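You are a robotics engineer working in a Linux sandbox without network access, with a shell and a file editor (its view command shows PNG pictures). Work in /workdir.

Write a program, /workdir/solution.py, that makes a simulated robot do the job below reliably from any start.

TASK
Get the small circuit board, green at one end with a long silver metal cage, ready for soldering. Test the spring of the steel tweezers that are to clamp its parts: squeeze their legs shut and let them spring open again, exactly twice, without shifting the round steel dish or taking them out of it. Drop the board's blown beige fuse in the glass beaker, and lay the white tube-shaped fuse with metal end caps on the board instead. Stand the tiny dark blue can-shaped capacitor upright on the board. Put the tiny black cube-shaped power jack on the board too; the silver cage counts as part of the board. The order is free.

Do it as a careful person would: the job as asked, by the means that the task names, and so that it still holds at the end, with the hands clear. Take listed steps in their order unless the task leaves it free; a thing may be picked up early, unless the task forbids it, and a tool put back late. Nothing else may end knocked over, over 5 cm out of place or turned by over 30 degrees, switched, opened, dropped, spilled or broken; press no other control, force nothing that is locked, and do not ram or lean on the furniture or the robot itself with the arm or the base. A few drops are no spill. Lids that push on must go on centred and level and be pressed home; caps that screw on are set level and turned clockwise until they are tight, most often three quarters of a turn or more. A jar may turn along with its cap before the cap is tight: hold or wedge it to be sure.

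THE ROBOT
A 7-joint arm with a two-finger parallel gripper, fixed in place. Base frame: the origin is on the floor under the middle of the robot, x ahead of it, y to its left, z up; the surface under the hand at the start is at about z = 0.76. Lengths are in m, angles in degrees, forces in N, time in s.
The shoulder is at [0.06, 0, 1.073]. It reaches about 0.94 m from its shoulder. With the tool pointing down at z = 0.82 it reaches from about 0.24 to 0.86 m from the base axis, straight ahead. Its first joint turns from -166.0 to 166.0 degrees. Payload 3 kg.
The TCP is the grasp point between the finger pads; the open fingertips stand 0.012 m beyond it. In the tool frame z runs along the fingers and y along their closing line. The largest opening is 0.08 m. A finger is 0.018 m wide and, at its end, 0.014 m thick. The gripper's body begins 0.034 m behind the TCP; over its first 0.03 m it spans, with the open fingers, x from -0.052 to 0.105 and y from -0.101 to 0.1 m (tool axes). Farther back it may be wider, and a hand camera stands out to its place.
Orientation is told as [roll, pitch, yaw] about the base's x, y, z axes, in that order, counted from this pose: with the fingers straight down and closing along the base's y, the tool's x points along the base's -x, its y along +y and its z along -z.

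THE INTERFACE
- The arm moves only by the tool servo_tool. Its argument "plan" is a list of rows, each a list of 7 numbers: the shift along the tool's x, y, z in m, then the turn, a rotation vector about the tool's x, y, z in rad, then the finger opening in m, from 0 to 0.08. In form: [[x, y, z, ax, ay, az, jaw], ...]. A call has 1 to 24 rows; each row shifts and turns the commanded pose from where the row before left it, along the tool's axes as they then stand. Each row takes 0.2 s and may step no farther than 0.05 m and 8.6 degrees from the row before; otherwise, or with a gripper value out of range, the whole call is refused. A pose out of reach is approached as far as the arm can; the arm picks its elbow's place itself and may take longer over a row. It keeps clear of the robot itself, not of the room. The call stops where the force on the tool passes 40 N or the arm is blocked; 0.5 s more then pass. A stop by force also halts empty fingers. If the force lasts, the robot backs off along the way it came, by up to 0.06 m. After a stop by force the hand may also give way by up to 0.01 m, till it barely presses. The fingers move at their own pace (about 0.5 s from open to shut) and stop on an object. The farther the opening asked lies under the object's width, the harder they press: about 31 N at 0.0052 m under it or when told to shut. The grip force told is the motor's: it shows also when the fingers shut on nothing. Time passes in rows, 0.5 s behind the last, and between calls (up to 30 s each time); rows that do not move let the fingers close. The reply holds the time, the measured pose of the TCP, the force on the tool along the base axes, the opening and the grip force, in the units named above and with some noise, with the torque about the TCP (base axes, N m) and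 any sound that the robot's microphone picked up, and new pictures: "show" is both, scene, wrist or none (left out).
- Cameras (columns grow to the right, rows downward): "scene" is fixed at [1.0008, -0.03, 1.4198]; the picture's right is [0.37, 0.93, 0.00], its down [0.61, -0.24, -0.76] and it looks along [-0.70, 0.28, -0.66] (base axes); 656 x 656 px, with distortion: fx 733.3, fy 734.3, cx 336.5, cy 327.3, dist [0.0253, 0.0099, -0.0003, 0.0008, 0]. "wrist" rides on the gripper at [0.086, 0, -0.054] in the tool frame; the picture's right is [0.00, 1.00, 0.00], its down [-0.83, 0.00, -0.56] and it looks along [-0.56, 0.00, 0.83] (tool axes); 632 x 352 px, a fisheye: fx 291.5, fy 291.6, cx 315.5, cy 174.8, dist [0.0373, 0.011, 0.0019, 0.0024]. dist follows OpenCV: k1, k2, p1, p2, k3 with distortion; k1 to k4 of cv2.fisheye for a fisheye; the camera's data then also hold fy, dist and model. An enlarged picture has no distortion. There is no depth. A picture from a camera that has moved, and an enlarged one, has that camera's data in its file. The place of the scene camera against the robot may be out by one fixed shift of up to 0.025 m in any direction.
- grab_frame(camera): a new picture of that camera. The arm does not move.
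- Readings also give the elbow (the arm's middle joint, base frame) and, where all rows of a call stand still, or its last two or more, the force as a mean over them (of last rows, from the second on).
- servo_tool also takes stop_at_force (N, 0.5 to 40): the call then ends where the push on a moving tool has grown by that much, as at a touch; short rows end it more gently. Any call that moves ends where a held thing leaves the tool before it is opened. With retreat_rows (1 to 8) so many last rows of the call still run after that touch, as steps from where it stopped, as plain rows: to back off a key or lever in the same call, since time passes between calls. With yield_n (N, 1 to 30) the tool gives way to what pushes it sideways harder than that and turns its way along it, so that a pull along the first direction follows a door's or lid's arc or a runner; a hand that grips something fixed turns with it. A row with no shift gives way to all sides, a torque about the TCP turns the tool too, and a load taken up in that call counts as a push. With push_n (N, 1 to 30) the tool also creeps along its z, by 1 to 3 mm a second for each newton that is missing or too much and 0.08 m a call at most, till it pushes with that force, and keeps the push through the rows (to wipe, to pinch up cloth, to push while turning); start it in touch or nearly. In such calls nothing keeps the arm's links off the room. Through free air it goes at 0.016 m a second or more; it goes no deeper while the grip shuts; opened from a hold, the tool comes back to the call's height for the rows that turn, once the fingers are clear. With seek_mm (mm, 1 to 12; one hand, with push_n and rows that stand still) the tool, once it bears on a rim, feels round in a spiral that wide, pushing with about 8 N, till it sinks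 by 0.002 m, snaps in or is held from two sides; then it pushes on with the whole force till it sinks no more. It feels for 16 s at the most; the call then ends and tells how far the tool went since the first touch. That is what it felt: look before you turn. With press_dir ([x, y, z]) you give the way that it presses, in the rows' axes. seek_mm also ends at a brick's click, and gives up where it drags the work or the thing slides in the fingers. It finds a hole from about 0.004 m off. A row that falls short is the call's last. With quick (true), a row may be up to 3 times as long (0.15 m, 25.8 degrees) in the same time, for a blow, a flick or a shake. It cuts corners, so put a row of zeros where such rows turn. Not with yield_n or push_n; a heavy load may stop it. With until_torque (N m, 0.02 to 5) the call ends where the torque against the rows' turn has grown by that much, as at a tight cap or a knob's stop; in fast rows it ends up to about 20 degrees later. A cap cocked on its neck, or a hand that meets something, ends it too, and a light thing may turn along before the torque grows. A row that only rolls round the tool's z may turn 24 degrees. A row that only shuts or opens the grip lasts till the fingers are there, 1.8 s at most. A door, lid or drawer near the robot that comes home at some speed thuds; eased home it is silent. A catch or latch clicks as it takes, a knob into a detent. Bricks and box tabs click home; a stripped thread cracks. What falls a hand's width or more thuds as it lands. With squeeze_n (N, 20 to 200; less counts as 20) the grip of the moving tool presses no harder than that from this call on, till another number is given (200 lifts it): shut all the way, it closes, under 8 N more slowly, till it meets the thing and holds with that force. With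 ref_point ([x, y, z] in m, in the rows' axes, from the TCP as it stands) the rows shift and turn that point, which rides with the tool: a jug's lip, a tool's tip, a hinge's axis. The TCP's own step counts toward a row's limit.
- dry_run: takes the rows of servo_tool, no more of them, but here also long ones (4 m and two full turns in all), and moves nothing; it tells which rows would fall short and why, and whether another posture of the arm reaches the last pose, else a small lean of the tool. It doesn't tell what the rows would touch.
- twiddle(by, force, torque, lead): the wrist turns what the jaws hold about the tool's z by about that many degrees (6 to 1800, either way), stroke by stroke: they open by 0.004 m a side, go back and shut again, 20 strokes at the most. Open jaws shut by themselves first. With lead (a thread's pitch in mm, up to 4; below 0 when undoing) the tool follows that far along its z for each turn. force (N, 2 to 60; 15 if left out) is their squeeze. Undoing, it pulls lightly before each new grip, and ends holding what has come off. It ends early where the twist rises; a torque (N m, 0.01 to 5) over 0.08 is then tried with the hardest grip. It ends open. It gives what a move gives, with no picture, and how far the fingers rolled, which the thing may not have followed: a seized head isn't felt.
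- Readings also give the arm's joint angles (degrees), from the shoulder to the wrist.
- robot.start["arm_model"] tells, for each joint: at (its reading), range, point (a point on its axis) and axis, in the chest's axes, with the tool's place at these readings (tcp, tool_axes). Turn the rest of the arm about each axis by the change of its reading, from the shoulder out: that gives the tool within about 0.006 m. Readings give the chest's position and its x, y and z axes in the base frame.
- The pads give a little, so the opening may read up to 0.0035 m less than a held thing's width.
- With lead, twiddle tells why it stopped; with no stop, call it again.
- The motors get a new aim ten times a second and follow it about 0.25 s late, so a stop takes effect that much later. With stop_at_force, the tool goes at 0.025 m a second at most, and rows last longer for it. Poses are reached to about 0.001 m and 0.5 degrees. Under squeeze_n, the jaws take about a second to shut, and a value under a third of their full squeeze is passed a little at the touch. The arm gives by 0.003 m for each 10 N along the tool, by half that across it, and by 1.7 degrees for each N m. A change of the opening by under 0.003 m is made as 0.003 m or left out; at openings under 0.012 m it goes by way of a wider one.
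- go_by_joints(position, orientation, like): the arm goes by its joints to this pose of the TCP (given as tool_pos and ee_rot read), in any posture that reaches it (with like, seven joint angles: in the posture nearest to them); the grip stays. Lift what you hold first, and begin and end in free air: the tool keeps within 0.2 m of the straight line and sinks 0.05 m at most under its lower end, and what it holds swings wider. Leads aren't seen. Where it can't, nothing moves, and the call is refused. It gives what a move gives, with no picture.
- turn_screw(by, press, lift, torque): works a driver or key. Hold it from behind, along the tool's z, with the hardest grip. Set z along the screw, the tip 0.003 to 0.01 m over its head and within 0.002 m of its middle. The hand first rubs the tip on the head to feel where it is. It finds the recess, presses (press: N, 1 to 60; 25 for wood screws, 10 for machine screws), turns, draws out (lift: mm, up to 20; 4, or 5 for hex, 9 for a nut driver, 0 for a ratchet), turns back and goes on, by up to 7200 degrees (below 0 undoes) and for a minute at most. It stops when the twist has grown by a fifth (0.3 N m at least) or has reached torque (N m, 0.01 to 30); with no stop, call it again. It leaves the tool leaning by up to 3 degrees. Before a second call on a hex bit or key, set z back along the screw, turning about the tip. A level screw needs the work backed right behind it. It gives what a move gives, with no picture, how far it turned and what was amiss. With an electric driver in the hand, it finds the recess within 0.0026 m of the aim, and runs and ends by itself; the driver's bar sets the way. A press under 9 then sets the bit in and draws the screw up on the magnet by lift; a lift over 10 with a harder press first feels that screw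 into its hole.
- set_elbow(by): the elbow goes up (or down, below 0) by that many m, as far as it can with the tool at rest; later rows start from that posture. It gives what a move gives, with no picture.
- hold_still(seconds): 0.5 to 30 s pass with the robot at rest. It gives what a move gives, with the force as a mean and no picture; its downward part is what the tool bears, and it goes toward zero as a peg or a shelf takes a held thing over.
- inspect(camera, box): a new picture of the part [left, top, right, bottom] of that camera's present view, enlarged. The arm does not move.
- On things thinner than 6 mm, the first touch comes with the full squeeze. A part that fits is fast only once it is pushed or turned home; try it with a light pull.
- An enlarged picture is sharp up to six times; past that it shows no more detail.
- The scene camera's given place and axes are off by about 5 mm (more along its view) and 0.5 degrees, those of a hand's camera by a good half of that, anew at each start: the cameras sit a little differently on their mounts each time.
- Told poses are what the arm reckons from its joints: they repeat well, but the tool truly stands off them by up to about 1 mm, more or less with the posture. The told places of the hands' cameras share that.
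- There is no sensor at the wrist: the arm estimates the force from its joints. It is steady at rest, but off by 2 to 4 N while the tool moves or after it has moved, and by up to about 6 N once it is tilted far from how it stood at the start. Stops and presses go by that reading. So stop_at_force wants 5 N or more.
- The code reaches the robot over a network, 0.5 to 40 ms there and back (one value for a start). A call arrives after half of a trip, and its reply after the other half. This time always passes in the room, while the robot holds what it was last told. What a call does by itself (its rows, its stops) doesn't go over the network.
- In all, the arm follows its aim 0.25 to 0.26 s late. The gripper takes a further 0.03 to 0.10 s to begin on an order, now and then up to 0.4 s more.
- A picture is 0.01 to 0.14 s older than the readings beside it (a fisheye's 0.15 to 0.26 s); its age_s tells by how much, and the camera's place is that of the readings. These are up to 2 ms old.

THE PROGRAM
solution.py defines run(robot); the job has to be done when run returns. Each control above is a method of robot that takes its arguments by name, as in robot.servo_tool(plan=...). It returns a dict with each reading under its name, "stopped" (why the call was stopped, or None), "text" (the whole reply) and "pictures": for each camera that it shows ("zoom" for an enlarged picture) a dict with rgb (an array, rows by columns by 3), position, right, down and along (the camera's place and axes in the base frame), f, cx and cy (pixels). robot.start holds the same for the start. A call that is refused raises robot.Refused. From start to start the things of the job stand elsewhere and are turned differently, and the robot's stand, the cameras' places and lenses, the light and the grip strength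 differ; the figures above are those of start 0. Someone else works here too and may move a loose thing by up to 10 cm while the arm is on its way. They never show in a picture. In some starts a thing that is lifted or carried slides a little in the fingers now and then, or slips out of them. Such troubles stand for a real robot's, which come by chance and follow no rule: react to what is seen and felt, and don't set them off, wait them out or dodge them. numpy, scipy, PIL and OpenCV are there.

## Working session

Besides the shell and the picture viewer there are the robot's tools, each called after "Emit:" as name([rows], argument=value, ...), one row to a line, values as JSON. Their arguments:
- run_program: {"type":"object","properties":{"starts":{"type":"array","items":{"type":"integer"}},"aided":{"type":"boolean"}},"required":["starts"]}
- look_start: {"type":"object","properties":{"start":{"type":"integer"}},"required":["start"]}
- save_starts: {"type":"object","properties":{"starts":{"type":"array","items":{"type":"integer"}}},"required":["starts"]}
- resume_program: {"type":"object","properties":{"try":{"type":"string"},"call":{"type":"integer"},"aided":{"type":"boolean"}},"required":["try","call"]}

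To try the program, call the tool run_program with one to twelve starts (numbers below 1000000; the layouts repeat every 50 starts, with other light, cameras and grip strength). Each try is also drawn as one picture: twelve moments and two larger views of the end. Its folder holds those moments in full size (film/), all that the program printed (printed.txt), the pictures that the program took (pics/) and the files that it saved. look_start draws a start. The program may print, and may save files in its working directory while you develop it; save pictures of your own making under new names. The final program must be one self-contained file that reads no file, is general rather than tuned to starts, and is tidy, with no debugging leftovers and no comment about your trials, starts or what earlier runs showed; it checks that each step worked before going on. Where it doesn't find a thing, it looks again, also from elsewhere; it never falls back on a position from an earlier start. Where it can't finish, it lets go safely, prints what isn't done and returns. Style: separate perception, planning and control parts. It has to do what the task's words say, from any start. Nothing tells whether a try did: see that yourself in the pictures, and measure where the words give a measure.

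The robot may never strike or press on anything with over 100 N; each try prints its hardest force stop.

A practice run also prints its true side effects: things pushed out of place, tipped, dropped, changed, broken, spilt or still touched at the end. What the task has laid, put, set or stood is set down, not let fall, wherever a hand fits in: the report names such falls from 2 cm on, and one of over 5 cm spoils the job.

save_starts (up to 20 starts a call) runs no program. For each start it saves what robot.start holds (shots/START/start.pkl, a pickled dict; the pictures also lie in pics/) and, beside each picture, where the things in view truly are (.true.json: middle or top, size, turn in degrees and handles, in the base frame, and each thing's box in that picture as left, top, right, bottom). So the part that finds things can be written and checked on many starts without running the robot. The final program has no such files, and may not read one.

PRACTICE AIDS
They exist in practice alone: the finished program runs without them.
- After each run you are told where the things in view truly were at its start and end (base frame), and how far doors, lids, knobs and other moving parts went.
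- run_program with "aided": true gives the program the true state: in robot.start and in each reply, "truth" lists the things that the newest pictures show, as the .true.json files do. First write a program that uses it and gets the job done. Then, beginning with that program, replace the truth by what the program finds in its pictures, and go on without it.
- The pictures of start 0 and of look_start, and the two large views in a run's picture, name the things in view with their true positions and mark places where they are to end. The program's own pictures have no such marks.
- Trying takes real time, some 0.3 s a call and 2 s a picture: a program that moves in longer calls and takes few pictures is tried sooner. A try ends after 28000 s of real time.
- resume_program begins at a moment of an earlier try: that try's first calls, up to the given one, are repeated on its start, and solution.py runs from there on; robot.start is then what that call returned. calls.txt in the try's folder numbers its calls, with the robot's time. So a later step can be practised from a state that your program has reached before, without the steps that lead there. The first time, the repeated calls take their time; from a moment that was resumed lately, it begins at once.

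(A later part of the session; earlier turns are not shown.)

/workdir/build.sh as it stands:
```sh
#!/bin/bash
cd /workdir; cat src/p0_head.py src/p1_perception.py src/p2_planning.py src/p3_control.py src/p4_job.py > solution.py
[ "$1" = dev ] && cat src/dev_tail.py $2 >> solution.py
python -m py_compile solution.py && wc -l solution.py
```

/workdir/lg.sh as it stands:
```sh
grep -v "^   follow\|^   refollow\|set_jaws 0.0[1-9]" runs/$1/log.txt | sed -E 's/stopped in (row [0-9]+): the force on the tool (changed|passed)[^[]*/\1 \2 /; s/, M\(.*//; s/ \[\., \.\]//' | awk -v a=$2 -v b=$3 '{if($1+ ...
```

Emit:
run_program(starts=[108,254,255,257,259,261,262,263,264,266,268,269])

```text
start 108: the program ran to its end; ended at 913 s after 439 calls; force stops 0; side effects: none; picture: runs/029_start108/film.png
truly, at the start (base frame, m): tweezers leg middle [0.744, 0.097, 0.778], turned to -0.0 degrees (shut 0.0, open 5.0); beige ceramic fuse middle [0.531, 0.346, 0.769], turned -45.0 degrees; small glass beaker middle [0.376, 0.363, 0.788], turned -21.0 degrees; blue capacitor middle [0.711, 0.301, 0.77], turned -22.0 degrees; card slot board middle [0.545, 0.332, 0.763], turned -45.0 degrees; white ceramic fuse middle [0.823, 0.16, 0.763], turned -55.0 degrees; spare power jack middle [0.628, 0.216, 0.765], turned -88.0 degrees; coin cell middle [0.517, 0.473, 0.762], turned -45.0 degrees; grey penlight cell middle [0.637, 0.41, 0.767], turned 49.0 degrees; blue penlight cell middle [0.588, 0.459, 0.767], turned 35.0 degrees; steel tweezers middle [0.75, 0.099, 0.778], turned -47.0 degrees
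truly, at the end (base frame, m): tweezers leg middle [0.744, 0.096, 0.778], turned to -0.0 degrees (shut 0.0, open 5.0); beige ceramic fuse middle [0.38, 0.36, 0.772], turned 45.0 degrees; small glass beaker middle [0.376, 0.363, 0.788], turned -21.0 degrees; blue capacitor middle [0.543, 0.328, 0.776], turned -99.0 degrees; card slot board middle [0.545, 0.332, 0.763], turned -45.0 degrees; white ceramic fuse middle [0.526, 0.345, 0.769], turned -135.0 degrees; spare power jack middle [0.51, 0.364, 0.771], turned -120.0 degrees; steel tweezers middle [0.749, 0.099, 0.778], turned -48.0 degrees
truly, parts that move: tweezers leg turns from 0 (shut) to 5 (open) degrees: -0 at the start, -0 to 5.3 on the way, -0 at the end; solder station heat knob turns from 0 (shut) to 180 (open) degrees: 0 at the start, 0 to 0 on the way, 0 at the end; supply volts knob turns from 0 (shut) to 270 (open) degrees: 0 at the start, 0 to 0 on the way, 0 at the end; supply current limit knob turns from 0 (shut) to 270 (open) degrees: 0 at the start, 0 to 0 on the way, 0 at the end; supply power switch turns from 0 (shut) to 40 (open) degrees: -0 at the start, -0 to -0 on the way, -0 at the end; multimeter dial turns from 0 (shut) to 144 (open) degrees: 0 at the start, 0 to 0 on the way, 0 at the end; top left parts cabinet drawer slides from 0 (shut) to 125 (open) mm: 0 at the start, 0 to 0 on the way, 0 at the end
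Lost sight of the white fuse; looking again.
The board is ready for soldering.

start 254: the program ran to its end; ended at 618 s after 307 calls; force stops 0; side effects: none; picture: runs/029_start254/film.png
truly, at the start (base frame, m): tweezers leg middle [0.69, 0.081, 0.778], turned to -0.0 degrees (shut 0.0, open 5.0); beige ceramic fuse middle [0.476, 0.33, 0.769], turned -45.0 degrees; small glass beaker middle [0.326, 0.46, 0.788], turned -152.0 degrees; blue capacitor middle [0.627, 0.35, 0.77], turned 123.0 degrees; card slot board middle [0.491, 0.316, 0.763], turned -45.0 degrees; white ceramic fuse middle [0.663, 0.415, 0.763], turned -27.0 degrees; spare power jack middle [0.451, 0.209, 0.765], turned -19.0 degrees; steel tweezers middle [0.695, 0.083, 0.778], turned -47.0 degrees; steel parts dish middle [0.703, 0.075, 0.781], turned -45.0 degrees
truly, at the end (base frame, m): tweezers leg middle [0.69, 0.081, 0.778], turned to -0.0 degrees (shut 0.0, open 5.0); beige ceramic fuse middle [0.325, 0.461, 0.772], turned 62.0 degrees; small glass beaker middle [0.326, 0.46, 0.788], turned -152.0 degrees; blue capacitor middle [0.489, 0.313, 0.776], turned 63.0 degrees; card slot board middle [0.491, 0.315, 0.763], turned -45.0 degrees; white ceramic fuse middle [0.473, 0.328, 0.769], turned 45.0 degrees; spare power jack middle [0.454, 0.348, 0.771], turned -120.0 degrees; coin cell middle [0.462, 0.457, 0.762], turned -45.0 degrees; blue penlight cell middle [0.533, 0.443, 0.767], turned 35.0 degrees; grey penlight cell middle [0.583, 0.394, 0.767], turned 49.0 degrees; spare processor chip middle [0.476, 0.506, 0.762], turned -39.0 degrees
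truly, parts that move: tweezers leg turns from 0 (shut) to 5 (open) degrees: -0 at the start, -0 to 5.3 on the way, -0 at the end; multimeter dial turns from 0 (shut) to 144 (open) degrees: 0 at the start, 0 to 0 on the way, 0 at the end; solder station heat knob turns from 0 (shut) to 180 (open) degrees: 0 at the start, 0 to 0 on the way, 0 at the end; supply volts knob turns from 0 (shut) to 270 (open) degrees: 0 at the start, 0 to 0 on the way, 0 at the end; supply current limit knob turns from 0 (shut) to 270 (open) degrees: 0 at the start, 0 to 0 on the way, 0 at the end; supply power switch turns from 0 (shut) to 40 (open) degrees: -0 at the start, -0 to -0 on the way, -0 at the end; top left parts cabinet drawer slides from 0 (shut) to 125 (open) mm: 0 at the start, 0 to 0 on the way, 0 at the end
The board is ready for soldering.

start 255: the program ran to its end; ended at 601 s after 309 calls; force stops 0; side effects: none; picture: runs/029_start255/film.png
truly, at the start (base frame, m): tweezers leg middle [0.648, 0.122, 0.778], turned to -0.0 degrees (shut 0.0, open 5.0); beige ceramic fuse middle [0.435, 0.371, 0.769], turned -45.0 degrees; small glass beaker middle [0.457, 0.207, 0.788], turned 128.0 degrees; blue capacitor middle [0.572, 0.303, 0.77], turned -98.0 degrees; card slot board middle [0.449, 0.357, 0.763], turned -45.0 degrees; white ceramic fuse middle [0.552, 0.34, 0.763], turned 25.0 degrees; spare power jack middle [0.434, 0.262, 0.765], turned -105.0 degrees; coin cell middle [0.421, 0.499, 0.762], turned -45.0 degrees; spare processor chip middle [0.435, 0.548, 0.762], turned -39.0 degrees; blue penlight cell middle [0.492, 0.484, 0.767], turned 35.0 degrees; black test probe middle [0.238, 0.746, 0.765], turned -136.0 degrees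; black test lead middle [0.061, 0.709, 0.767]; grey penlight cell middle [0.541, 0.435, 0.767], turned 49.0 degrees; red test probe middle [0.214, 0.771, 0.765], turned -136.0 degrees; soldering iron cord middle [0.528, 0.599, 0.766]; red test lead plug middle [-0.024, 0.718, 0.794], turned -46.0 degrees
truly, at the end (base frame, m): tweezers leg middle [0.648, 0.123, 0.778], turned to -0.0 degrees (shut 0.0, open 5.0); beige ceramic fuse middle [0.453, 0.212, 0.772], turned -147.0 degrees; small glass beaker middle [0.457, 0.207, 0.788], turned 128.0 degrees; blue capacitor middle [0.446, 0.355, 0.776], turned -158.0 degrees; card slot board middle [0.449, 0.357, 0.763], turned -45.0 degrees; white ceramic fuse middle [0.431, 0.372, 0.769], turned 45.0 degrees; spare power jack middle [0.413, 0.389, 0.771], turned 165.0 degrees; grey penlight cell middle [0.541, 0.435, 0.767], turned 49.0 degrees; steel tweezers middle [0.654, 0.125, 0.778], turned -48.0 degrees; blue penlight cell middle [0.492, 0.484, 0.767], turned 35.0 degrees; coin cell middle [0.421, 0.499, 0.762], turned -45.0 degrees
truly, parts that move: tweezers leg turns from 0 (shut) to 5 (open) degrees: -0 at the start, -0 to 5.3 on the way, -0 at the end; multimeter dial turns from 0 (shut) to 144 (open) degrees: 0 at the start, 0 to 0 on the way, 0 at the end; solder station heat knob turns from 0 (shut) to 180 (open) degrees: 0 at the start, 0 to 0 on the way, 0 at the end; supply volts knob turns from 0 (shut) to 270 (open) degrees: 0 at the start, 0 to 0 on the way, 0 at the end; supply current limit knob turns from 0 (shut) to 270 (open) degrees: 0 at the start, 0 to 0 on the way, 0 at the end; supply power switch turns from 0 (shut) to 40 (open) degrees: -0 at the start, -0 to -0 on the way,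 -0 at the end
The board is ready for soldering.

start 257: the program ran to its end; ended at 600 s after 308 calls; force stops 0; side effects: none; picture: runs/029_start257/film.png
truly, at the start (base frame, m): tweezers leg middle [0.502, -0.287, 0.778], turned to -0.0 degrees (shut 0.0, open 5.0); beige ceramic fuse middle [0.528, 0.04, 0.769], turned -90.0 degrees; small glass beaker middle [0.447, -0.005, 0.788], turned -45.0 degrees; blue capacitor middle [0.639, -0.141, 0.77], turned -95.0 degrees; card slot board middle [0.528, 0.02, 0.763], turned -90.0 degrees; white ceramic fuse middle [0.713, -0.263, 0.763], turned -54.0 degrees; spare power jack middle [0.453, -0.155, 0.765], turned -21.0 degrees; steel tweezers middle [0.508, -0.289, 0.778], turned -92.0 degrees; steel parts dish middle [0.508, -0.3, 0.781], turned -90.0 degrees; power resistor middle [0.648, -0.23, 0.765], turned -80.0 degrees
truly, at the end (base frame, m): tweezers leg middle [0.503, -0.287, 0.778], turned to -0.0 degrees (shut 0.0, open 5.0); small glass beaker middle [0.447, -0.005, 0.788], turned -45.0 degrees; blue capacitor middle [0.525, 0.019, 0.776], turned -23.0 degrees; card slot board middle [0.528, 0.017, 0.763], turned -90.0 degrees; white ceramic fuse middle [0.525, 0.046, 0.769], turned 0.0 degrees; spare power jack middle [0.525, 0.065, 0.771], turned 0.0 degrees; steel tweezers middle [0.509, -0.289, 0.778], turned -94.0 degrees; steel parts dish middle [0.509, -0.3, 0.781], turned -91.0 degrees
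truly, parts that move: tweezers leg turns from 0 (shut) to 5 (open) degrees: -0 at the start, -0 to 5.3 on the way, -0 at the end; solder station heat knob turns from 0 (shut) to 180 (open) degrees: 0 at the start, 0 to 0 on the way, 0 at the end; supply volts knob turns from 0 (shut) to 270 (open) degrees: 0 at the start, 0 to 0 on the way, 0 at the end; supply current limit knob turns from 0 (shut) to 270 (open) degrees: 0 at the start, 0 to 0 on the way, 0 at the end; supply power switch turns from 0 (shut) to 40 (open) degrees: -0 at the start, -0 to -0 on the way, -0 at the end; top left parts cabinet drawer slides from 0 (shut) to 125 (open) mm: 0 at the start, 0 to 0 on the way, 0 at the end
The board is ready for soldering.

start 259: the program ran to its end; ended at 620 s after 310 calls; force stops 0; side effects: none; picture: runs/029_start259/film.png
truly, at the start (base frame, m): tweezers leg middle [0.559, 0.211, 0.778], turned to -0.0 degrees (shut 0.0, open 5.0); beige ceramic fuse middle [0.346, 0.46, 0.769], turned -45.0 degrees; small glass beaker middle [0.341, 0.307, 0.788], turned -110.0 degrees; blue capacitor middle [0.687, 0.263, 0.77], turned -143.0 degrees; card slot board middle [0.36, 0.446, 0.763], turned -45.0 degrees; white ceramic fuse middle [0.712, 0.376, 0.763], turned -172.0 degrees; spare power jack middle [0.46, 0.393, 0.765], turned 168.0 degrees; coin cell middle [0.331, 0.588, 0.762], turned -45.0 degrees; black test lead middle [0.096, 0.674, 0.767]; spare processor chip middle [0.346, 0.637, 0.762], turned -39.0 degrees; black test probe middle [0.273, 0.71, 0.765], turned -136.0 degrees; red test lead plug middle [0.011, 0.683, 0.794], turned -46.0 degrees; blue penlight cell middle [0.402, 0.574, 0.767], turned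 35.0 degrees; red test probe middle [0.249, 0.735, 0.765], turned -136.0 degrees; black test lead plug middle [-0.002, 0.697, 0.794], turned -46.0 degrees; red test lead middle [0.065, 0.733, 0.779]
truly, at the end (base frame, m): tweezers leg middle [0.559, 0.212, 0.778], turned to -0.0 degrees (shut 0.0, open 5.0); beige ceramic fuse middle [0.342, 0.307, 0.772], turned -135.0 degrees; small glass beaker middle [0.341, 0.307, 0.788], turned -110.0 degrees; blue capacitor middle [0.358, 0.443, 0.776], turned -43.0 degrees; card slot board middle [0.359, 0.447, 0.763], turned -45.0 degrees; white ceramic fuse middle [0.341, 0.46, 0.769], turned -135.0 degrees; spare power jack middle [0.324, 0.478, 0.771], turned -150.0 degrees; coin cell middle [0.331, 0.588, 0.762], turned -45.0 degrees; blue penlight cell middle [0.402, 0.574, 0.767], turned 35.0 degrees; grey penlight cell middle [0.452, 0.524, 0.767], turned 49.0 degrees; spare processor chip middle [0.346, 0.637, 0.762], turned -39.0 degrees
truly, parts that move: tweezers leg turns from 0 (shut) to 5 (open) degrees: -0 at the start, -0 to 5.3 on the way, -0 at the end; multimeter dial turns from 0 (shut) to 144 (open) degrees: 0 at the start, 0 to 0 on the way, 0 at the end; brush slider slides from 0 (shut) to 19 (open) mm: 0 at the start, 0 to 0 on the way, 0 at the end; solder station heat knob turns from 0 (shut) to 180 (open) degrees: 0 at the start, 0 to 0 on the way, 0 at the end; supply volts knob turns from 0 (shut) to 270 (open) degrees: 0 at the start, 0 to 0 on the way, 0 at the end; supply current limit knob turns from 0 (shut) to 270 (open) degrees: 0 at the start, 0 to 0 on the way, 0 at the end; supply power switch turns from 0 (shut) to 40 (open) degrees: -0 at the start, -0 to -0 on the way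, -0 at the end; top left parts cabinet drawer slides from 0 (shut) to 125 (open) mm: 0 at the start, 0 to 0 on the way, 0 at the end
The board is ready for soldering.

start 261: the program ran to its end; ended at 617 s after 310 calls; force stops 0; side effects: none; picture: runs/029_start261/film.png
truly, at the start (base frame, m): tweezers leg middle [0.482, 0.288, 0.778], turned to -0.0 degrees (shut 0.0, open 5.0); beige ceramic fuse middle [0.269, 0.537, 0.769], turned -45.0 degrees; small glass beaker middle [0.28, 0.345, 0.788], turned -109.0 degrees; blue capacitor middle [0.494, 0.455, 0.77], turned 112.0 degrees; card slot board middle [0.284, 0.523, 0.763], turned -45.0 degrees; white ceramic fuse middle [0.452, 0.68, 0.763], turned -12.0 degrees; spare power jack middle [0.19, 0.392, 0.765], turned 110.0 degrees; steel tweezers middle [0.488, 0.29, 0.778], turned -47.0 degrees; steel parts dish middle [0.496, 0.282, 0.781], turned -45.0 degrees; power resistor middle [0.545, 0.431, 0.765], turned -35.0 degrees; grey penlight cell middle [0.376, 0.6, 0.767], turned 49.0 degrees; supply volts knob middle [0.691, 0.472, 0.826], turned to 0.0 degrees (shut 0.0, open 270.0); soldering iron cord middle [0.528, 0.599, 0.766]; blue penlight cell middle [0.326, 0.65, 0.767], turned 35.0 degrees; supply power switch middle [0.679, 0.478, 0.784], turned to -0.0 degrees (shut 0.0, open 40.0); supply current limit knob middle [0.731, 0.433, 0.826], turned to 0.0 degrees (shut 0.0, open 270.0)
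truly, at the end (base frame, m): tweezers leg middle [0.482, 0.288, 0.778], turned to -0.0 degrees (shut 0.0, open 5.0); beige ceramic fuse middle [0.281, 0.346, 0.772], turned -135.0 degrees; small glass beaker middle [0.28, 0.345, 0.788], turned -109.0 degrees; blue capacitor middle [0.284, 0.519, 0.776], turned -173.0 degrees; card slot board middle [0.284, 0.523, 0.763], turned -45.0 degrees; white ceramic fuse middle [0.264, 0.537, 0.769], turned 45.0 degrees; spare power jack middle [0.249, 0.554, 0.771], turned -150.0 degrees; steel tweezers middle [0.488, 0.29, 0.778], turned -48.0 degrees; steel parts dish middle [0.496, 0.282, 0.781], turned -46.0 degrees; grey penlight cell middle [0.376, 0.6, 0.767], turned 49.0 degrees; power resistor middle [0.545, 0.431, 0.765], turned -35.0 degrees
truly, parts that move: tweezers leg turns from 0 (shut) to 5 (open) degrees: -0 at the start, -0 to 5.3 on the way, -0 at the end; supply volts knob turns from 0 (shut) to 270 (open) degrees: 0 at the start, 0 to 0 on the way, 0 at the end; supply power switch turns from 0 (shut) to 40 (open) degrees: -0 at the start, -0 to -0 on the way, -0 at the end; supply current limit knob turns from 0 (shut) to 270 (open) degrees: 0 at the start, 0 to 0 on the way, 0 at the end; multimeter dial turns from 0 (shut) to 144 (open) degrees: 0 at the start, 0 to 0 on the way, 0 at the end; brush slider slides from 0 (shut) to 19 (open) mm: 0 at the start, 0 to 0 on the way, 0 at the end; solder station heat knob turns from 0 (shut) to 180 (open) degrees: 0 at the start, 0 to 0 on the way, 0 at the end
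The board is ready for soldering.

start 262: the program ran to its end; ended at 658 s after 327 calls; force stops 0; side effects: none; picture: runs/029_start262/film.png
truly, at the start (base frame, m): tweezers leg middle [0.662, 0.108, 0.778], turned to -0.0 degrees (shut 0.0, open 5.0); beige ceramic fuse middle [0.449, 0.357, 0.769], turned -45.0 degrees; small glass beaker middle [0.283, 0.416, 0.788], turned 73.0 degrees; blue capacitor middle [0.688, 0.421, 0.77], turned -168.0 degrees; card slot board middle [0.463, 0.343, 0.763], turned -45.0 degrees; white ceramic fuse middle [0.781, 0.359, 0.763], turned 148.0 degrees; spare power jack middle [0.526, 0.243, 0.765], turned 81.0 degrees; grey penlight cell middle [0.555, 0.421, 0.767], turned 49.0 degrees; blue penlight cell middle [0.506, 0.471, 0.767], turned 35.0 degrees; coin cell middle [0.435, 0.485, 0.762], turned -45.0 degrees; steel tweezers middle [0.668, 0.111, 0.778], turned -47.0 degrees; supply volts knob middle [0.691, 0.472, 0.826], turned to 0.0 degrees (shut 0.0, open 270.0); steel parts dish middle [0.675, 0.103, 0.781], turned -45.0 degrees; power resistor middle [0.725, 0.251, 0.765], turned -35.0 degrees; spare processor chip middle [0.449, 0.534, 0.762], turned -39.0 degrees; supply current limit knob middle [0.731, 0.433, 0.826], turned to 0.0 degrees (shut 0.0, open 270.0)
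truly, at the end (base frame, m): tweezers leg middle [0.662, 0.108, 0.778], turned to -0.0 degrees (shut 0.0, open 5.0); beige ceramic fuse middle [0.283, 0.415, 0.772], turned -121.0 degrees; small glass beaker middle [0.283, 0.416, 0.788], turned 73.0 degrees; blue capacitor middle [0.46, 0.341, 0.776], turned 149.0 degrees; card slot board middle [0.463, 0.343, 0.763], turned -45.0 degrees; white ceramic fuse middle [0.445, 0.358, 0.769], turned -138.0 degrees; spare power jack middle [0.426, 0.375, 0.771], turned 60.0 degrees; coin cell middle [0.435, 0.485, 0.762], turned -45.0 degrees; blue penlight cell middle [0.506, 0.471, 0.767], turned 35.0 degrees; grey penlight cell middle [0.555, 0.421, 0.767], turned 49.0 degrees; spare processor chip middle [0.449, 0.534, 0.762], turned -39.0 degrees
truly, parts that move: tweezers leg turns from 0 (shut) to 5 (open) degrees: -0 at the start, -0 to 5.3 on the way, -0 at the end; supply volts knob turns from 0 (shut) to 270 (open) degrees: 0 at the start, 0 to 0 on the way, 0 at the end; supply current limit knob turns from 0 (shut) to 270 (open) degrees: 0 at the start, 0 to 0 on the way, 0 at the end; multimeter dial turns from 0 (shut) to 144 (open) degrees: 0 at the start, 0 to 0 on the way, 0 at the end; brush slider slides from 0 (shut) to 19 (open) mm: 0 at the start, 0 to 0 on the way, 0 at the end; solder station heat knob turns from 0 (shut) to 180 (open) degrees: 0 at the start, 0 to 0 on the way, 0 at the end; supply power switch turns from 0 (shut) to 40 (open) degrees: -0 at the start, -0 to -0 on the way, -0 at the end; top left parts cabinet drawer slides from 0 (shut) to 125 (open) mm: 0 at the start, 0 to 0 on the way, 0 at the end
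Lost sight of the capacitor; looking again.
The board is ready for soldering.

start 263: the program ran to its end; ended at 600 s after 310 calls; force stops 0; side effects: none; picture: runs/029_start263/film.png
truly, at the start (base frame, m): tweezers leg middle [0.551, 0.219, 0.778], turned to -0.0 degrees (shut 0.0, open 5.0); beige ceramic fuse middle [0.338, 0.468, 0.769], turned -45.0 degrees; small glass beaker middle [0.19, 0.447, 0.788], turned -45.0 degrees; blue capacitor middle [0.666, 0.345, 0.77], turned 46.0 degrees; card slot board middle [0.352, 0.454, 0.763], turned -45.0 degrees; white ceramic fuse middle [0.572, 0.418, 0.763], turned 60.0 degrees; spare power jack middle [0.262, 0.367, 0.765], turned -1.0 degrees; red test lead plug middle [0.047, 0.648, 0.794], turned -46.0 degrees; black test lead middle [0.131, 0.639, 0.767]; black test lead plug middle [0.034, 0.661, 0.794], turned -46.0 degrees; multimeter dial middle [0.064, 0.694, 0.79], turned to 0.0 degrees (shut 0.0, open 144.0); red test lead middle [0.101, 0.698, 0.779]; black multimeter middle [0.069, 0.698, 0.775], turned -46.0 degrees; coin cell middle [0.324, 0.595, 0.762], turned -45.0 degrees; black test probe middle [0.309, 0.675, 0.765], turned -136.0 degrees
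truly, at the end (base frame, m): tweezers leg middle [0.551, 0.22, 0.778], turned to -0.0 degrees (shut 0.0, open 5.0); beige ceramic fuse middle [0.197, 0.443, 0.772], turned -121.0 degrees; small glass beaker middle [0.19, 0.447, 0.788], turned -45.0 degrees; blue capacitor middle [0.351, 0.451, 0.776], turned 141.0 degrees; card slot board middle [0.352, 0.454, 0.763], turned -45.0 degrees; white ceramic fuse middle [0.333, 0.468, 0.769], turned 45.0 degrees; spare power jack middle [0.316, 0.486, 0.771], turned 45.0 degrees; coin cell middle [0.324, 0.595, 0.762], turned -45.0 degrees; blue penlight cell middle [0.395, 0.581, 0.767], turned 35.0 degrees; grey penlight cell middle [0.444, 0.532, 0.767], turned 49.0 degrees; spare processor chip middle [0.338, 0.645, 0.762], turned -39.0 degrees; black test lead middle [0.131, 0.639, 0.767]
truly, parts that move: tweezers leg turns from 0 (shut) to 5 (open) degrees: -0 at the start, -0 to 5.3 on the way, -0 at the end; multimeter dial turns from 0 (shut) to 144 (open) degrees: 0 at the start, 0 to 0 on the way, 0 at the end; brush slider slides from 0 (shut) to 19 (open) mm: 0 at the start, 0 to 0 on the way, 0 at the end; solder station heat knob turns from 0 (shut) to 180 (open) degrees: 0 at the start, 0 to 0 on the way, 0 at the end; supply volts knob turns from 0 (shut) to 270 (open) degrees: 0 at the start, 0 to 0 on the way, 0 at the end; supply current limit knob turns from 0 (shut) to 270 (open) degrees: 0 at the start, 0 to 0 on the way, 0 at the end; supply power switch turns from 0 (shut) to 40 (open) degrees: -0 at the start, -0 to -0 on the way, -0 at the end
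The board is ready for soldering.

start 264: the program ran to its end; ended at 614 s after 313 calls; force stops 0; side effects: none; picture: runs/029_start264/film.png
truly, at the start (base frame, m): tweezers leg middle [0.629, 0.212, 0.778], turned to -0.0 degrees (shut 0.0, open 5.0); beige ceramic fuse middle [0.416, 0.461, 0.769], turned -45.0 degrees; small glass beaker middle [0.232, 0.506, 0.788], turned 172.0 degrees; blue capacitor middle [0.762, 0.19, 0.77], turned 72.0 degrees; card slot board middle [0.43, 0.447, 0.763], turned -45.0 degrees; white ceramic fuse middle [0.728, 0.381, 0.763], turned -68.0 degrees; spare power jack middle [0.363, 0.398, 0.765], turned -32.0 degrees; steel tweezers middle [0.634, 0.214, 0.778], turned -47.0 degrees; steel parts dish middle [0.642, 0.207, 0.781], turned -45.0 degrees
truly, at the end (base frame, m): tweezers leg middle [0.629, 0.212, 0.778], turned to -0.0 degrees (shut 0.0, open 5.0); small glass beaker middle [0.232, 0.506, 0.788], turned 172.0 degrees; blue capacitor middle [0.43, 0.443, 0.776], turned 177.0 degrees; card slot board middle [0.431, 0.447, 0.763], turned -45.0 degrees; white ceramic fuse middle [0.412, 0.459, 0.769], turned -135.0 degrees; spare power jack middle [0.399, 0.48, 0.771], turned 29.0 degrees; steel tweezers middle [0.635, 0.215, 0.778], turned -48.0 degrees; steel parts dish middle [0.642, 0.207, 0.781], turned -46.0 degrees
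truly, parts that move: tweezers leg turns from 0 (shut) to 5 (open) degrees: -0 at the start, -0 to 5.3 on the way, -0 at the end; multimeter dial turns from 0 (shut) to 144 (open) degrees: 0 at the start, 0 to 0 on the way, 0 at the end; solder station heat knob turns from 0 (shut) to 180 (open) degrees: 0 at the start, 0 to 0 on the way, 0 at the end; supply volts knob turns from 0 (shut) to 270 (open) degrees: 0 at the start, 0 to 0 on the way, 0 at the end; supply current limit knob turns from 0 (shut) to 270 (open) degrees: 0 at the start, 0 to 0 on the way, 0 at the end; supply power switch turns from 0 (shut) to 40 (open) degrees: -0 at the start, -0 to -0 on the way, -0 at the end; top left parts cabinet drawer slides from 0 (shut) to 125 (open) mm: 0 at the start, 0 to 0 on the way, 0 at the end; middle left parts cabinet drawer slides from 0 (shut) to 125 (open) mm: 0 at the start, 0 to 0 on the way, 0 at the end
The board is ready for soldering.

start 266: the program ran to its end; ended at 770 s after 423 calls; force stops 0; side effects: none; picture: runs/029_start266/film.png
truly, at the start (base frame, m): tweezers leg middle [0.566, 0.161, 0.778], turned to -0.0 degrees (shut 0.0, open 5.0); beige ceramic fuse middle [0.353, 0.41, 0.769], turned -45.0 degrees; small glass beaker middle [0.266, 0.484, 0.788], turned -158.0 degrees; blue capacitor middle [0.527, 0.455, 0.77], turned 92.0 degrees; card slot board middle [0.368, 0.396, 0.763], turned -45.0 degrees; white ceramic fuse middle [0.583, 0.523, 0.763], turned 144.0 degrees; spare power jack middle [0.352, 0.241, 0.765], turned 179.0 degrees; coin cell middle [0.339, 0.538, 0.762], turned -45.0 degrees; red test lead plug middle [0.047, 0.718, 0.794], turned -46.0 degrees; black test lead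 middle [0.131, 0.709, 0.767]; black test lead plug middle [0.033, 0.732, 0.794], turned -46.0 degrees; spare processor chip middle [0.353, 0.587, 0.762], turned -39.0 degrees
truly, at the end (base frame, m): tweezers leg middle [0.566, 0.161, 0.778], turned to -0.0 degrees (shut 0.0, open 5.0); small glass beaker middle [0.266, 0.484, 0.788], turned -158.0 degrees; blue capacitor middle [0.366, 0.394, 0.776], turned 165.0 degrees; card slot board middle [0.368, 0.396, 0.763], turned -45.0 degrees; white ceramic fuse middle [0.349, 0.411, 0.769], turned -134.0 degrees; spare power jack middle [0.331, 0.428, 0.771], turned -165.0 degrees; steel tweezers middle [0.572, 0.163, 0.778], turned -48.0 degrees; steel parts dish middle [0.579, 0.155, 0.781], turned -45.0 degrees
truly, parts that move: tweezers leg turns from 0 (shut) to 5 (open) degrees: -0 at the start, -0 to 5.3 on the way, -0 at the end; solder station heat knob turns from 0 (shut) to 180 (open) degrees: 0 at the start, 0 to 0 on the way, 0 at the end; supply volts knob turns from 0 (shut) to 270 (open) degrees: 0 at the start, 0 to 0 on the way, 0 at the end; supply current limit knob turns from 0 (shut) to 270 (open) degrees: 0 at the start, 0 to 0 on the way, 0 at the end; supply power switch turns from 0 (shut) to 40 (open) degrees: -0 at the start, -0 to -0 on the way, -0 at the end; multimeter dial turns from 0 (shut) to 144 (open) degrees: 0 at the start, 0 to 0 on the way, 0 at the end
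Trouble in move_part: the hand came down on something
Trouble in move_part: stopped in row 8: the held thing left the tool; the commanded pose is now the measured one
Trouble in move_part: stopped in row 16: the held thing left the tool; the commanded pose is now the measured one
The board is ready for soldering.

start 268: the program ran to its end; ended at 598 s after 306 calls; force stops 0; side effects: none; picture: runs/029_start268/film.png
truly, at the start (base frame, m): tweezers leg middle [0.717, 0.124, 0.778], turned to -0.0 degrees (shut 0.0, open 5.0); beige ceramic fuse middle [0.504, 0.373, 0.769], turned -45.0 degrees; small glass beaker middle [0.258, 0.373, 0.788], turned -11.0 degrees; blue capacitor middle [0.665, 0.314, 0.77], turned -162.0 degrees; card slot board middle [0.518, 0.359, 0.763], turned -45.0 degrees; white ceramic fuse middle [0.556, 0.549, 0.763], turned 125.0 degrees; spare power jack middle [0.436, 0.261, 0.765], turned -167.0 degrees; coin cell middle [0.49, 0.5, 0.762], turned -45.0 degrees; blue penlight cell middle [0.561, 0.486, 0.767], turned 35.0 degrees; grey penlight cell middle [0.61, 0.437, 0.767], turned 49.0 degrees; spare processor chip middle [0.504, 0.55, 0.762], turned -39.0 degrees
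truly, at the end (base frame, m): tweezers leg middle [0.717, 0.124, 0.778], turned to -0.0 degrees (shut 0.0, open 5.0); beige ceramic fuse middle [0.259, 0.371, 0.772], turned 61.0 degrees; small glass beaker middle [0.258, 0.373, 0.788], turned -11.0 degrees; blue capacitor middle [0.516, 0.357, 0.776], turned 143.0 degrees; card slot board middle [0.518, 0.358, 0.763], turned -45.0 degrees; white ceramic fuse middle [0.5, 0.372, 0.769], turned 45.0 degrees; spare power jack middle [0.482, 0.391, 0.771], turned 150.0 degrees; coin cell middle [0.49, 0.5, 0.762], turned -45.0 degrees; blue penlight cell middle [0.561, 0.486, 0.767], turned 35.0 degrees
truly, parts that move: tweezers leg turns from 0 (shut) to 5 (open) degrees: -0 at the start, -0 to 5.3 on the way, -0 at the end; multimeter dial turns from 0 (shut) to 144 (open) degrees: 0 at the start, 0 to 0 on the way, 0 at the end; brush slider slides from 0 (shut) to 19 (open) mm: 0 at the start, 0 to 0 on the way, 0 at the end; solder station heat knob turns from 0 (shut) to 180 (open) degrees: 0 at the start, 0 to 0 on the way, 0 at the end; supply volts knob turns from 0 (shut) to 270 (open) degrees: 0 at the start, 0 to 0 on the way, 0 at the end; supply current limit knob turns from 0 (shut) to 270 (open) degrees: 0 at the start, 0 to 0 on the way, 0 at the end; supply power switch turns from 0 (shut) to 40 (open) degrees: -0 at the start, -0 to -0 on the way, -0 at the end
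The board is ready for soldering.

start 269: the program ran to its end; ended at 601 s after 310 calls; force stops 0; side effects: none; picture: runs/029_start269/film.png
truly, at the start (base frame, m): tweezers leg middle [0.566, 0.161, 0.778], turned to -0.0 degrees (shut 0.0, open 5.0); beige ceramic fuse middle [0.353, 0.41, 0.769], turned -45.0 degrees; small glass beaker middle [0.271, 0.496, 0.788], turned 3.0 degrees; blue capacitor middle [0.729, 0.182, 0.77], turned 82.0 degrees; card slot board middle [0.368, 0.396, 0.763], turned -45.0 degrees; white ceramic fuse middle [0.548, 0.41, 0.763], turned 143.0 degrees; spare power jack middle [0.439, 0.135, 0.765], turned -79.0 degrees; steel tweezers middle [0.572, 0.164, 0.778], turned -47.0 degrees; steel parts dish middle [0.58, 0.156, 0.781], turned -45.0 degrees; power resistor middle [0.629, 0.304, 0.765], turned -35.0 degrees
truly, at the end (base frame, m): tweezers leg middle [0.567, 0.162, 0.778], turned to -0.0 degrees (shut 0.0, open 5.0); small glass beaker middle [0.271, 0.496, 0.788], turned 3.0 degrees; blue capacitor middle [0.366, 0.393, 0.776], turned 52.0 degrees; card slot board middle [0.368, 0.396, 0.763], turned -45.0 degrees; white ceramic fuse middle [0.35, 0.409, 0.769], turned -105.0 degrees; spare power jack middle [0.331, 0.428, 0.771], turned -105.0 degrees; steel tweezers middle [0.572, 0.164, 0.778], turned -48.0 degrees; steel parts dish middle [0.58, 0.156, 0.781], turned -46.0 degrees; grey penlight cell middle [0.46, 0.474, 0.767], turned 49.0 degrees; power resistor middle [0.629, 0.304, 0.765], turned -35.0 degrees; blue penlight cell middle [0.41, 0.524, 0.767], turned 35.0 degrees
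truly, parts that move: tweezers leg turns from 0 (shut) to 5 (open) degrees: -0 at the start, -0 to 5.3 on the way, -0 at the end; multimeter dial turns from 0 (shut) to 144 (open) degrees: 0 at the start, 0 to 0 on the way, 0 at the end; solder station heat knob turns from 0 (shut) to 180 (open) degrees: 0 at the start, 0 to 0 on the way, 0 at the end; supply volts knob turns from 0 (shut) to 270 (open) degrees: 0 at the start, 0 to 0 on the way, 0 at the end; supply current limit knob turns from 0 (shut) to 270 (open) degrees: 0 at the start, 0 to 0 on the way, 0 at the end; supply power switch turns from 0 (shut) to 40 (open) degrees: -0 at the start, -0 to -0 on the way, -0 at the end; top left parts cabinet drawer slides from 0 (shut) to 125 (open) mm: 0 at the start, 0 to 0 on the way, 0 at the end
The board is ready for soldering.
```

```bash
cd /workdir; for s in 257 264 266 269; do echo $s; grep -B1 "is_in_place beige" runs/029_start$s/log.txt | tail -2; done; bash lg.sh 029_start257 100 300 140 | grep -v "^   rec\|hints\|pick_up" | head -48
```

```text
257
   recognise beige fuse S([ 0.4478 -0.0038  0.7722] yaw 0.1 sc 0.89)
294 is_in_place beige fuse -> True
264
   recognise beige fuse S([0.2329 0.5054 0.7722] yaw 57.3 sc 0.84)
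300 is_in_place beige fuse -> True
266
   recognise beige fuse S([0.2644 0.4822 0.7722] yaw 59.3 sc 0.86)
409 is_in_place beige fuse -> True
269
   recognise beige fuse S([0.2722 0.4975 0.7722] yaw 58.8 sc 0.91)
297 is_in_place beige fuse -> True
103 scan board [0.5292 0.0221 0.766 ] 0 -> S([0.5276 0.0205 0.766 ] yaw 270.0 sc 0.99)
115 scan beaker [ 0.4469 -0.0049  0.815 ] 0 -> S([ 0.4469 -0.005   0.815 ] yaw -0.0 sc 0.92)
127 scan beige fuse [0.5276 0.0405 0.766 ] 0 -> S([0.5278 0.0397 0.7692] yaw 89.1 sc 0.76)
128 choose beige fuse . -> M([0.5278 0.0397 0.7803] yaw 79 lean -10 open 0.0245 cost 1.12 90)
134 approach beige fuse . -> M([0.5283 0.0399 0.7803] yaw 79 lean -10 open 0.0245 cost 1.12 90)
135 lower_onto P([0.5283 0.0399 0.7803] 79 -10) -> -0.0003
136 set_jaws 0.0000 -> 0.0046
138 choose beaker . -> M([ 0.4469 -0.005   0.832 ] yaw -0 lean 0 open 0.0163 cost 0.00 )
144 approach beaker . -> M([ 0.4478 -0.0051  0.832 ] yaw -0 lean 0 open 0.0163 cost 0.00 )
145 lower_onto P([ 0.4478 -0.0051  0.832 ] -0 0) -> -0.0000
152 is_in_place beige fuse -> True
164 scan white fuse [ 0.7118 -0.2636  0.7632] 0 -> S([ 0.7122 -0.2636  0.7632] yaw 125.4 sc 0.86)
165 choose white fuse . -> M([ 0.7122 -0.2636  0.7743] yaw -40 lean 10 open 0.0265 cost 1.21 90)
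171 approach white fuse . -> M([ 0.713  -0.2641  0.7743] yaw -39 lean 10 open 0.0265 cost 1.21 90)
172 lower_onto P([ 0.713  -0.2641  0.7743] -39 10) -> -0.0001
173 set_jaws 0.0000 -> 0.0048
175 choose board . -> M([0.5246 0.0465 0.7802] yaw -0 lean 10 open 0.0163 cost 0.80 )
181 approach board . -> M([0.5251 0.0464 0.7802] yaw -0 lean 10 open 0.0163 cost 0.80 )
182 servo_tool !! row 14 changed [0.5251, 0.0464, 0.7793] 0.0048 []
182 lower_onto P([0.5251 0.0464 0.7772] -0 10) -> 0.0021
190 is_in_place white fuse -> True
202 scan power jack [ 0.4519 -0.1547  0.771 ] 0 -> S([ 0.4524 -0.1549  0.771 ] yaw 158.8 sc 0.99)
203 choose power jack . -> M([ 0.4524 -0.1549  0.775 ] yaw 69 lean 0 open 0.0252 cost 0.44 0)
209 approach power jack . -> M([ 0.453  -0.1547  0.775 ] yaw 69 lean 0 open 0.0252 cost 0.44 0)
210 lower_onto P([ 0.453  -0.1547  0.775 ] 69 0) -> -0.0004
211 set_jaws 0.0000 -> 0.0103
213 choose board . -> M([0.5251 0.0674 0.7806] yaw 90 lean -0 open 0.0210 cost 0.41 )
219 approach board . -> M([0.5249 0.065  0.7806] yaw 90 lean -0 open 0.0210 cost 0.41 )
220 servo_tool !! row 13 changed [0.5247, 0.0646, 0.7799] 0.0103 []
220 lower_onto P([0.5249 0.065  0.7776] 90 -0) -> 0.0023
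228 is_in_place power jack -> True
240 scan capacitor [ 0.6382 -0.1417  0.776 ] 0 -> S([ 0.6385 -0.1415  0.776 ] yaw -0.0 sc 0.96)
241 choose capacitor . -> M([ 0.6385 -0.1415  0.778 ] yaw -10 lean 0 open 0.0240 cost 0.01 0)
247 approach capacitor . -> M([ 0.6394 -0.1416  0.778 ] yaw -10 lean 0 open 0.0240 cost 0.01 0)
248 lower_onto P([ 0.6394 -0.1416  0.778 ] -10 0) -> -0.0009
249 set_jaws 0.0000 -> 0.0088
251 choose board . -> M([0.5251 0.02   0.7831] yaw 60 lean -0 open 0.0200 cost 1.20 )
257 approach board . -> M([0.5253 0.0194 0.7831] yaw 60 lean -0 open 0.0200 cost 1.20 )
258 servo_tool !! row 13 changed [0.525, 0.0194, 0.7826] 0.0088 []
258 lower_onto P([0.5253 0.0194 0.7801] 60 -0) -> 0.0025
266 is_in_place capacitor -> True
278 scan beaker [ 0.4478 -0.0051  0.815 ] 0 -> S([ 0.4468 -0.005   0.815 ] yaw -0.0 sc 0.92)
290 scan board [0.5283 0.0174 0.766 ] 0 -> S([0.5275 0.0179 0.766 ] yaw 270.2 sc 0.87)
294 is_in_place beige fuse -> True
298 is_in_place white fuse -> True
```

```bash
cd /workdir; bash lg.sh 029_start266 150 380 130 | grep -v "^   rec\|pick_up.*None" | head -64; echo; bash lg.sh 029_start108 150 330 130 | grep "scan\|hints" | head -30
```

```text
155 is_in_place beige fuse -> True
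155 hints white fuse -> [[0.4701 0.4822 0.7632], [0.3977 0.3616 0.7632]]
160 scan white fuse [0.4701 0.4822 0.7632] 0 -> None
172 scan white fuse [0.3977 0.3616 0.7632] 0 -> None
177 scan white fuse [0.6128 0.138  0.7632] 0 -> None
181 hints white fuse -> [[0.5811 0.5225 0.7632], [0.468  0.4813 0.7632]]
193 scan white fuse [0.5811 0.5225 0.7632] 0 -> S([0.5818 0.5226 0.7632] yaw 143.8 sc 0.80)
194 choose white fuse . -> M([0.5818 0.5226 0.773 ] yaw -36 lean 0 open 0.0204 cost 0.39 90)
201 approach white fuse . -> M([0.5826 0.5221 0.773 ] yaw -36 lean 0 open 0.0204 cost 0.39 90)
202 servo_tool !! row 10 changed [0.5834, 0.5225, 0.7765] 0.0208 []
202 lower_onto P([0.5826 0.5221 0.773 ] -36 0) -> 0.0035
202 pick_up RAISED Setback('the hand came down on something') 
203 recover -> None
215 scan white fuse [0.5826 0.5221 0.7632] 0 -> S([0.5818 0.5228 0.7632] yaw 143.7 sc 0.82)
216 choose white fuse . -> M([0.5818 0.5228 0.773 ] yaw 54 lean 0 open 0.0460 cost 3.06 0)
222 approach white fuse . -> M([0.5829 0.5228 0.773 ] yaw 53 lean 0 open 0.0460 cost 3.06 0)
223 lower_onto P([0.5829 0.5228 0.773 ] 53 0) -> -0.0002
224 set_jaws 0.0000 -> 0.0307
226 choose board . -> M([0.3479 0.4096 0.7788] yaw 135 lean 0 open 0.0420 cost 0.43 )
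232 approach board . -> M([0.3487 0.4103 0.7788] yaw 135 lean 0 open 0.0420 cost 0.43 )
233 servo_tool !! row 14 changed [0.3488, 0.411, 0.7782] 0.0307 []
233 lower_onto P([0.3487 0.4103 0.7758] 135 0) -> 0.0024
241 is_in_place white fuse -> True
241 hints power jack -> [[0.3504 0.24   0.771 ], [0.3552 0.5719 0.771 ]]
253 scan power jack [0.3504 0.24   0.771 ] 0 -> S([0.351  0.2401 0.771 ] yaw -0.8 sc 0.99)
254 choose power jack . -> M([0.351  0.2401 0.775 ] yaw 89 lean 0 open 0.0252 cost 0.27 0)
260 approach power jack . -> M([0.352  0.2408 0.775 ] yaw 89 lean 0 open 0.0252 cost 0.27 0)
261 lower_onto P([0.352  0.2408 0.775 ] 89 0) -> -0.0003
262 set_jaws 0.0000 -> 0.0102
264 choose board . -> M([0.331  0.4279 0.7807] yaw 105 lean 0 open 0.0210 cost 0.74 )
270 approach board . -> M([0.3313 0.4279 0.7807] yaw 105 lean 0 open 0.0210 cost 0.74 )
271 servo_tool !! row 13 changed [0.3311, 0.4281, 0.7816] 0.0102 []
271 lower_onto P([0.3313 0.4279 0.7777] 105 0) -> 0.0039
279 rest -> None
282 is_in_place power jack -> True
282 hints capacitor -> [[0.5251 0.4546 0.776 ], [0.6772 0.6721 0.776 ]]
294 scan capacitor [0.5251 0.4546 0.776 ] 0 -> S([0.5253 0.4547 0.776 ] yaw 0.0 sc 0.95)
295 choose capacitor . -> M([0.5253 0.4547 0.778 ] yaw 40 lean 0 open 0.0240 cost 0.00 0)
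301 approach capacitor . -> M([0.5268 0.4549 0.778 ] yaw 40 lean 0 open 0.0240 cost 0.00 0)
302 lower_onto P([0.5268 0.4549 0.778 ] 40 0) -> -0.0001
303 set_jaws 0.0000 -> 0.0090
305 choose board . -> M([0.366  0.3933 0.7839] yaw 120 lean -0 open 0.0200 cost 0.37 )
306 servo_tool !! stopped in row 8: the held thing left the tool; the commanded pose is now the measured one [0.4469, 0.4248, 0.87
306 approach RAISED Setback('stopped in row 8: the held thing left the tool; the commanded pose is now the measured one') 
308 recover -> None
313 scan capacitor [0.4469 0.4248 0.8753] 0 -> None
317 hints capacitor -> [[0.5899 0.39   0.765 ], [0.3964 0.5111 0.765 ]]
329 scan capacitor [0.5899 0.39   0.765 ] 0 -> S([0.5913 0.3903 0.765 ] yaw 53.8 sc 0.94) CAPACITOR_LYING
330 choose capacitor . -> M([0.5913 0.3903 0.773 ] yaw 54 lean 0 open 0.0240 cost 6.10 90)
336 approach capacitor . -> M([0.5922 0.3909 0.773 ] yaw 54 lean 0 open 0.0240 cost 6.10 90)
337 lower_onto P([0.5922 0.3909 0.773 ] 54 0) -> 0.0000
338 set_jaws 0.0000 -> 0.0087
340 choose board . -> M([0.3386 0.312  0.773 ] yaw -45 lean 0 open 0.0200 cost 3.31 )
341 servo_tool !! stopped in row 16: the held thing left the tool; the commanded pose is now the measured one [0.3793, 0.3253, 0.8
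341 approach RAISED Setback('stopped in row 16: the held thing left the tool; the commanded pose is now the measured one') 
343 recover -> None
355 scan capacitor [0.3793 0.3253 0.879 ] 0 -> S([0.3866 0.3363 0.776 ] yaw 0.0 sc 0.95)
356 choose capacitor . -> M([0.3866 0.3363 0.778 ] yaw 40 lean 0 open 0.0240 cost 0.01 0)
362 approach capacitor . -> M([0.3877 0.3367 0.778 ] yaw 40 lean 0 open 0.0240 cost 0.01 0)
363 lower_onto P([0.3877 0.3367 0.778 ] 40 0) -> 0.0001
364 set_jaws 0.0000 -> 0.0087
366 choose board . -> M([0.366  0.3933 0.7841] yaw 120 lean 0 open 0.0200 cost 0.37 )
372 approach board . -> M([0.3658 0.3931 0.7841] yaw 120 lean 0 open 0.0200 cost 0.37 )
373 servo_tool !! row 14 changed [0.366, 0.3938, 0.7836] 0.0087 []

154 hints white fuse -> [[0.6465 0.4156 0.7632], [0.6251 0.4018 0.7632]]
159 scan white fuse [0.6465 0.4156 0.7632] 0 -> None
164 scan white fuse [0.6251 0.4018 0.7632] 0 -> None
169 scan white fuse [0.5745 0.298  0.7632] 0 -> None
173 hints white fuse -> [[0.6415 0.4176 0.7632], [0.6295 0.3961 0.7632]]
185 scan white fuse [0.7894 0.46   0.7632] 0 -> None
206 hints white fuse -> [[0.642  0.4192 0.7632], [ 0.6844 -0.2514  0.7632]]
211 scan white fuse [ 0.6844 -0.2514  0.7632] 0 -> None
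216 scan white fuse [ 0.7101 -0.2549  0.7632] 0 -> None
221 scan white fuse [0.7999 0.2371 0.7632] 0 -> None
266 hints white fuse -> [[0.8223 0.1593 0.7632], [0.8053 0.2358 0.7632]]
279 scan white fuse [0.8223 0.1593 0.7632] 80 -> S([0.8223 0.159  0.7632] yaw 125.5 sc 0.74)
298 scan white fuse [0.8228 0.1594 0.7632] 0 -> S([0.822  0.1591 0.7632] yaw 127.4 sc 0.76)
323 hints power jack -> [[0.6273 0.2158 0.771 ], [0.5934 0.2941 0.771 ]]
```

```bash
cd /workdir; rm -rf src_v4; cp -r src src_v4; ./build.sh; tail -8 solution.py; grep -n "open(\|pickle\|import sys\|truth" solution.py; md5sum solution.py
```

```text
1685 solution.py
    def is_at_home(self, part):
        sighting = self.bench.seen[part]
        return self.bench.covers(home_of(part), sighting.pos) and sighting.shape is not CAPACITOR_LYING


def run(robot):
    faults = Job(robot).run()
    print("Not done: " + "; ".join(faults) + "." if faults else "The board is ready for soldering.")
210e171a66741b0383ef7bb239e77ce1  solution.py
```

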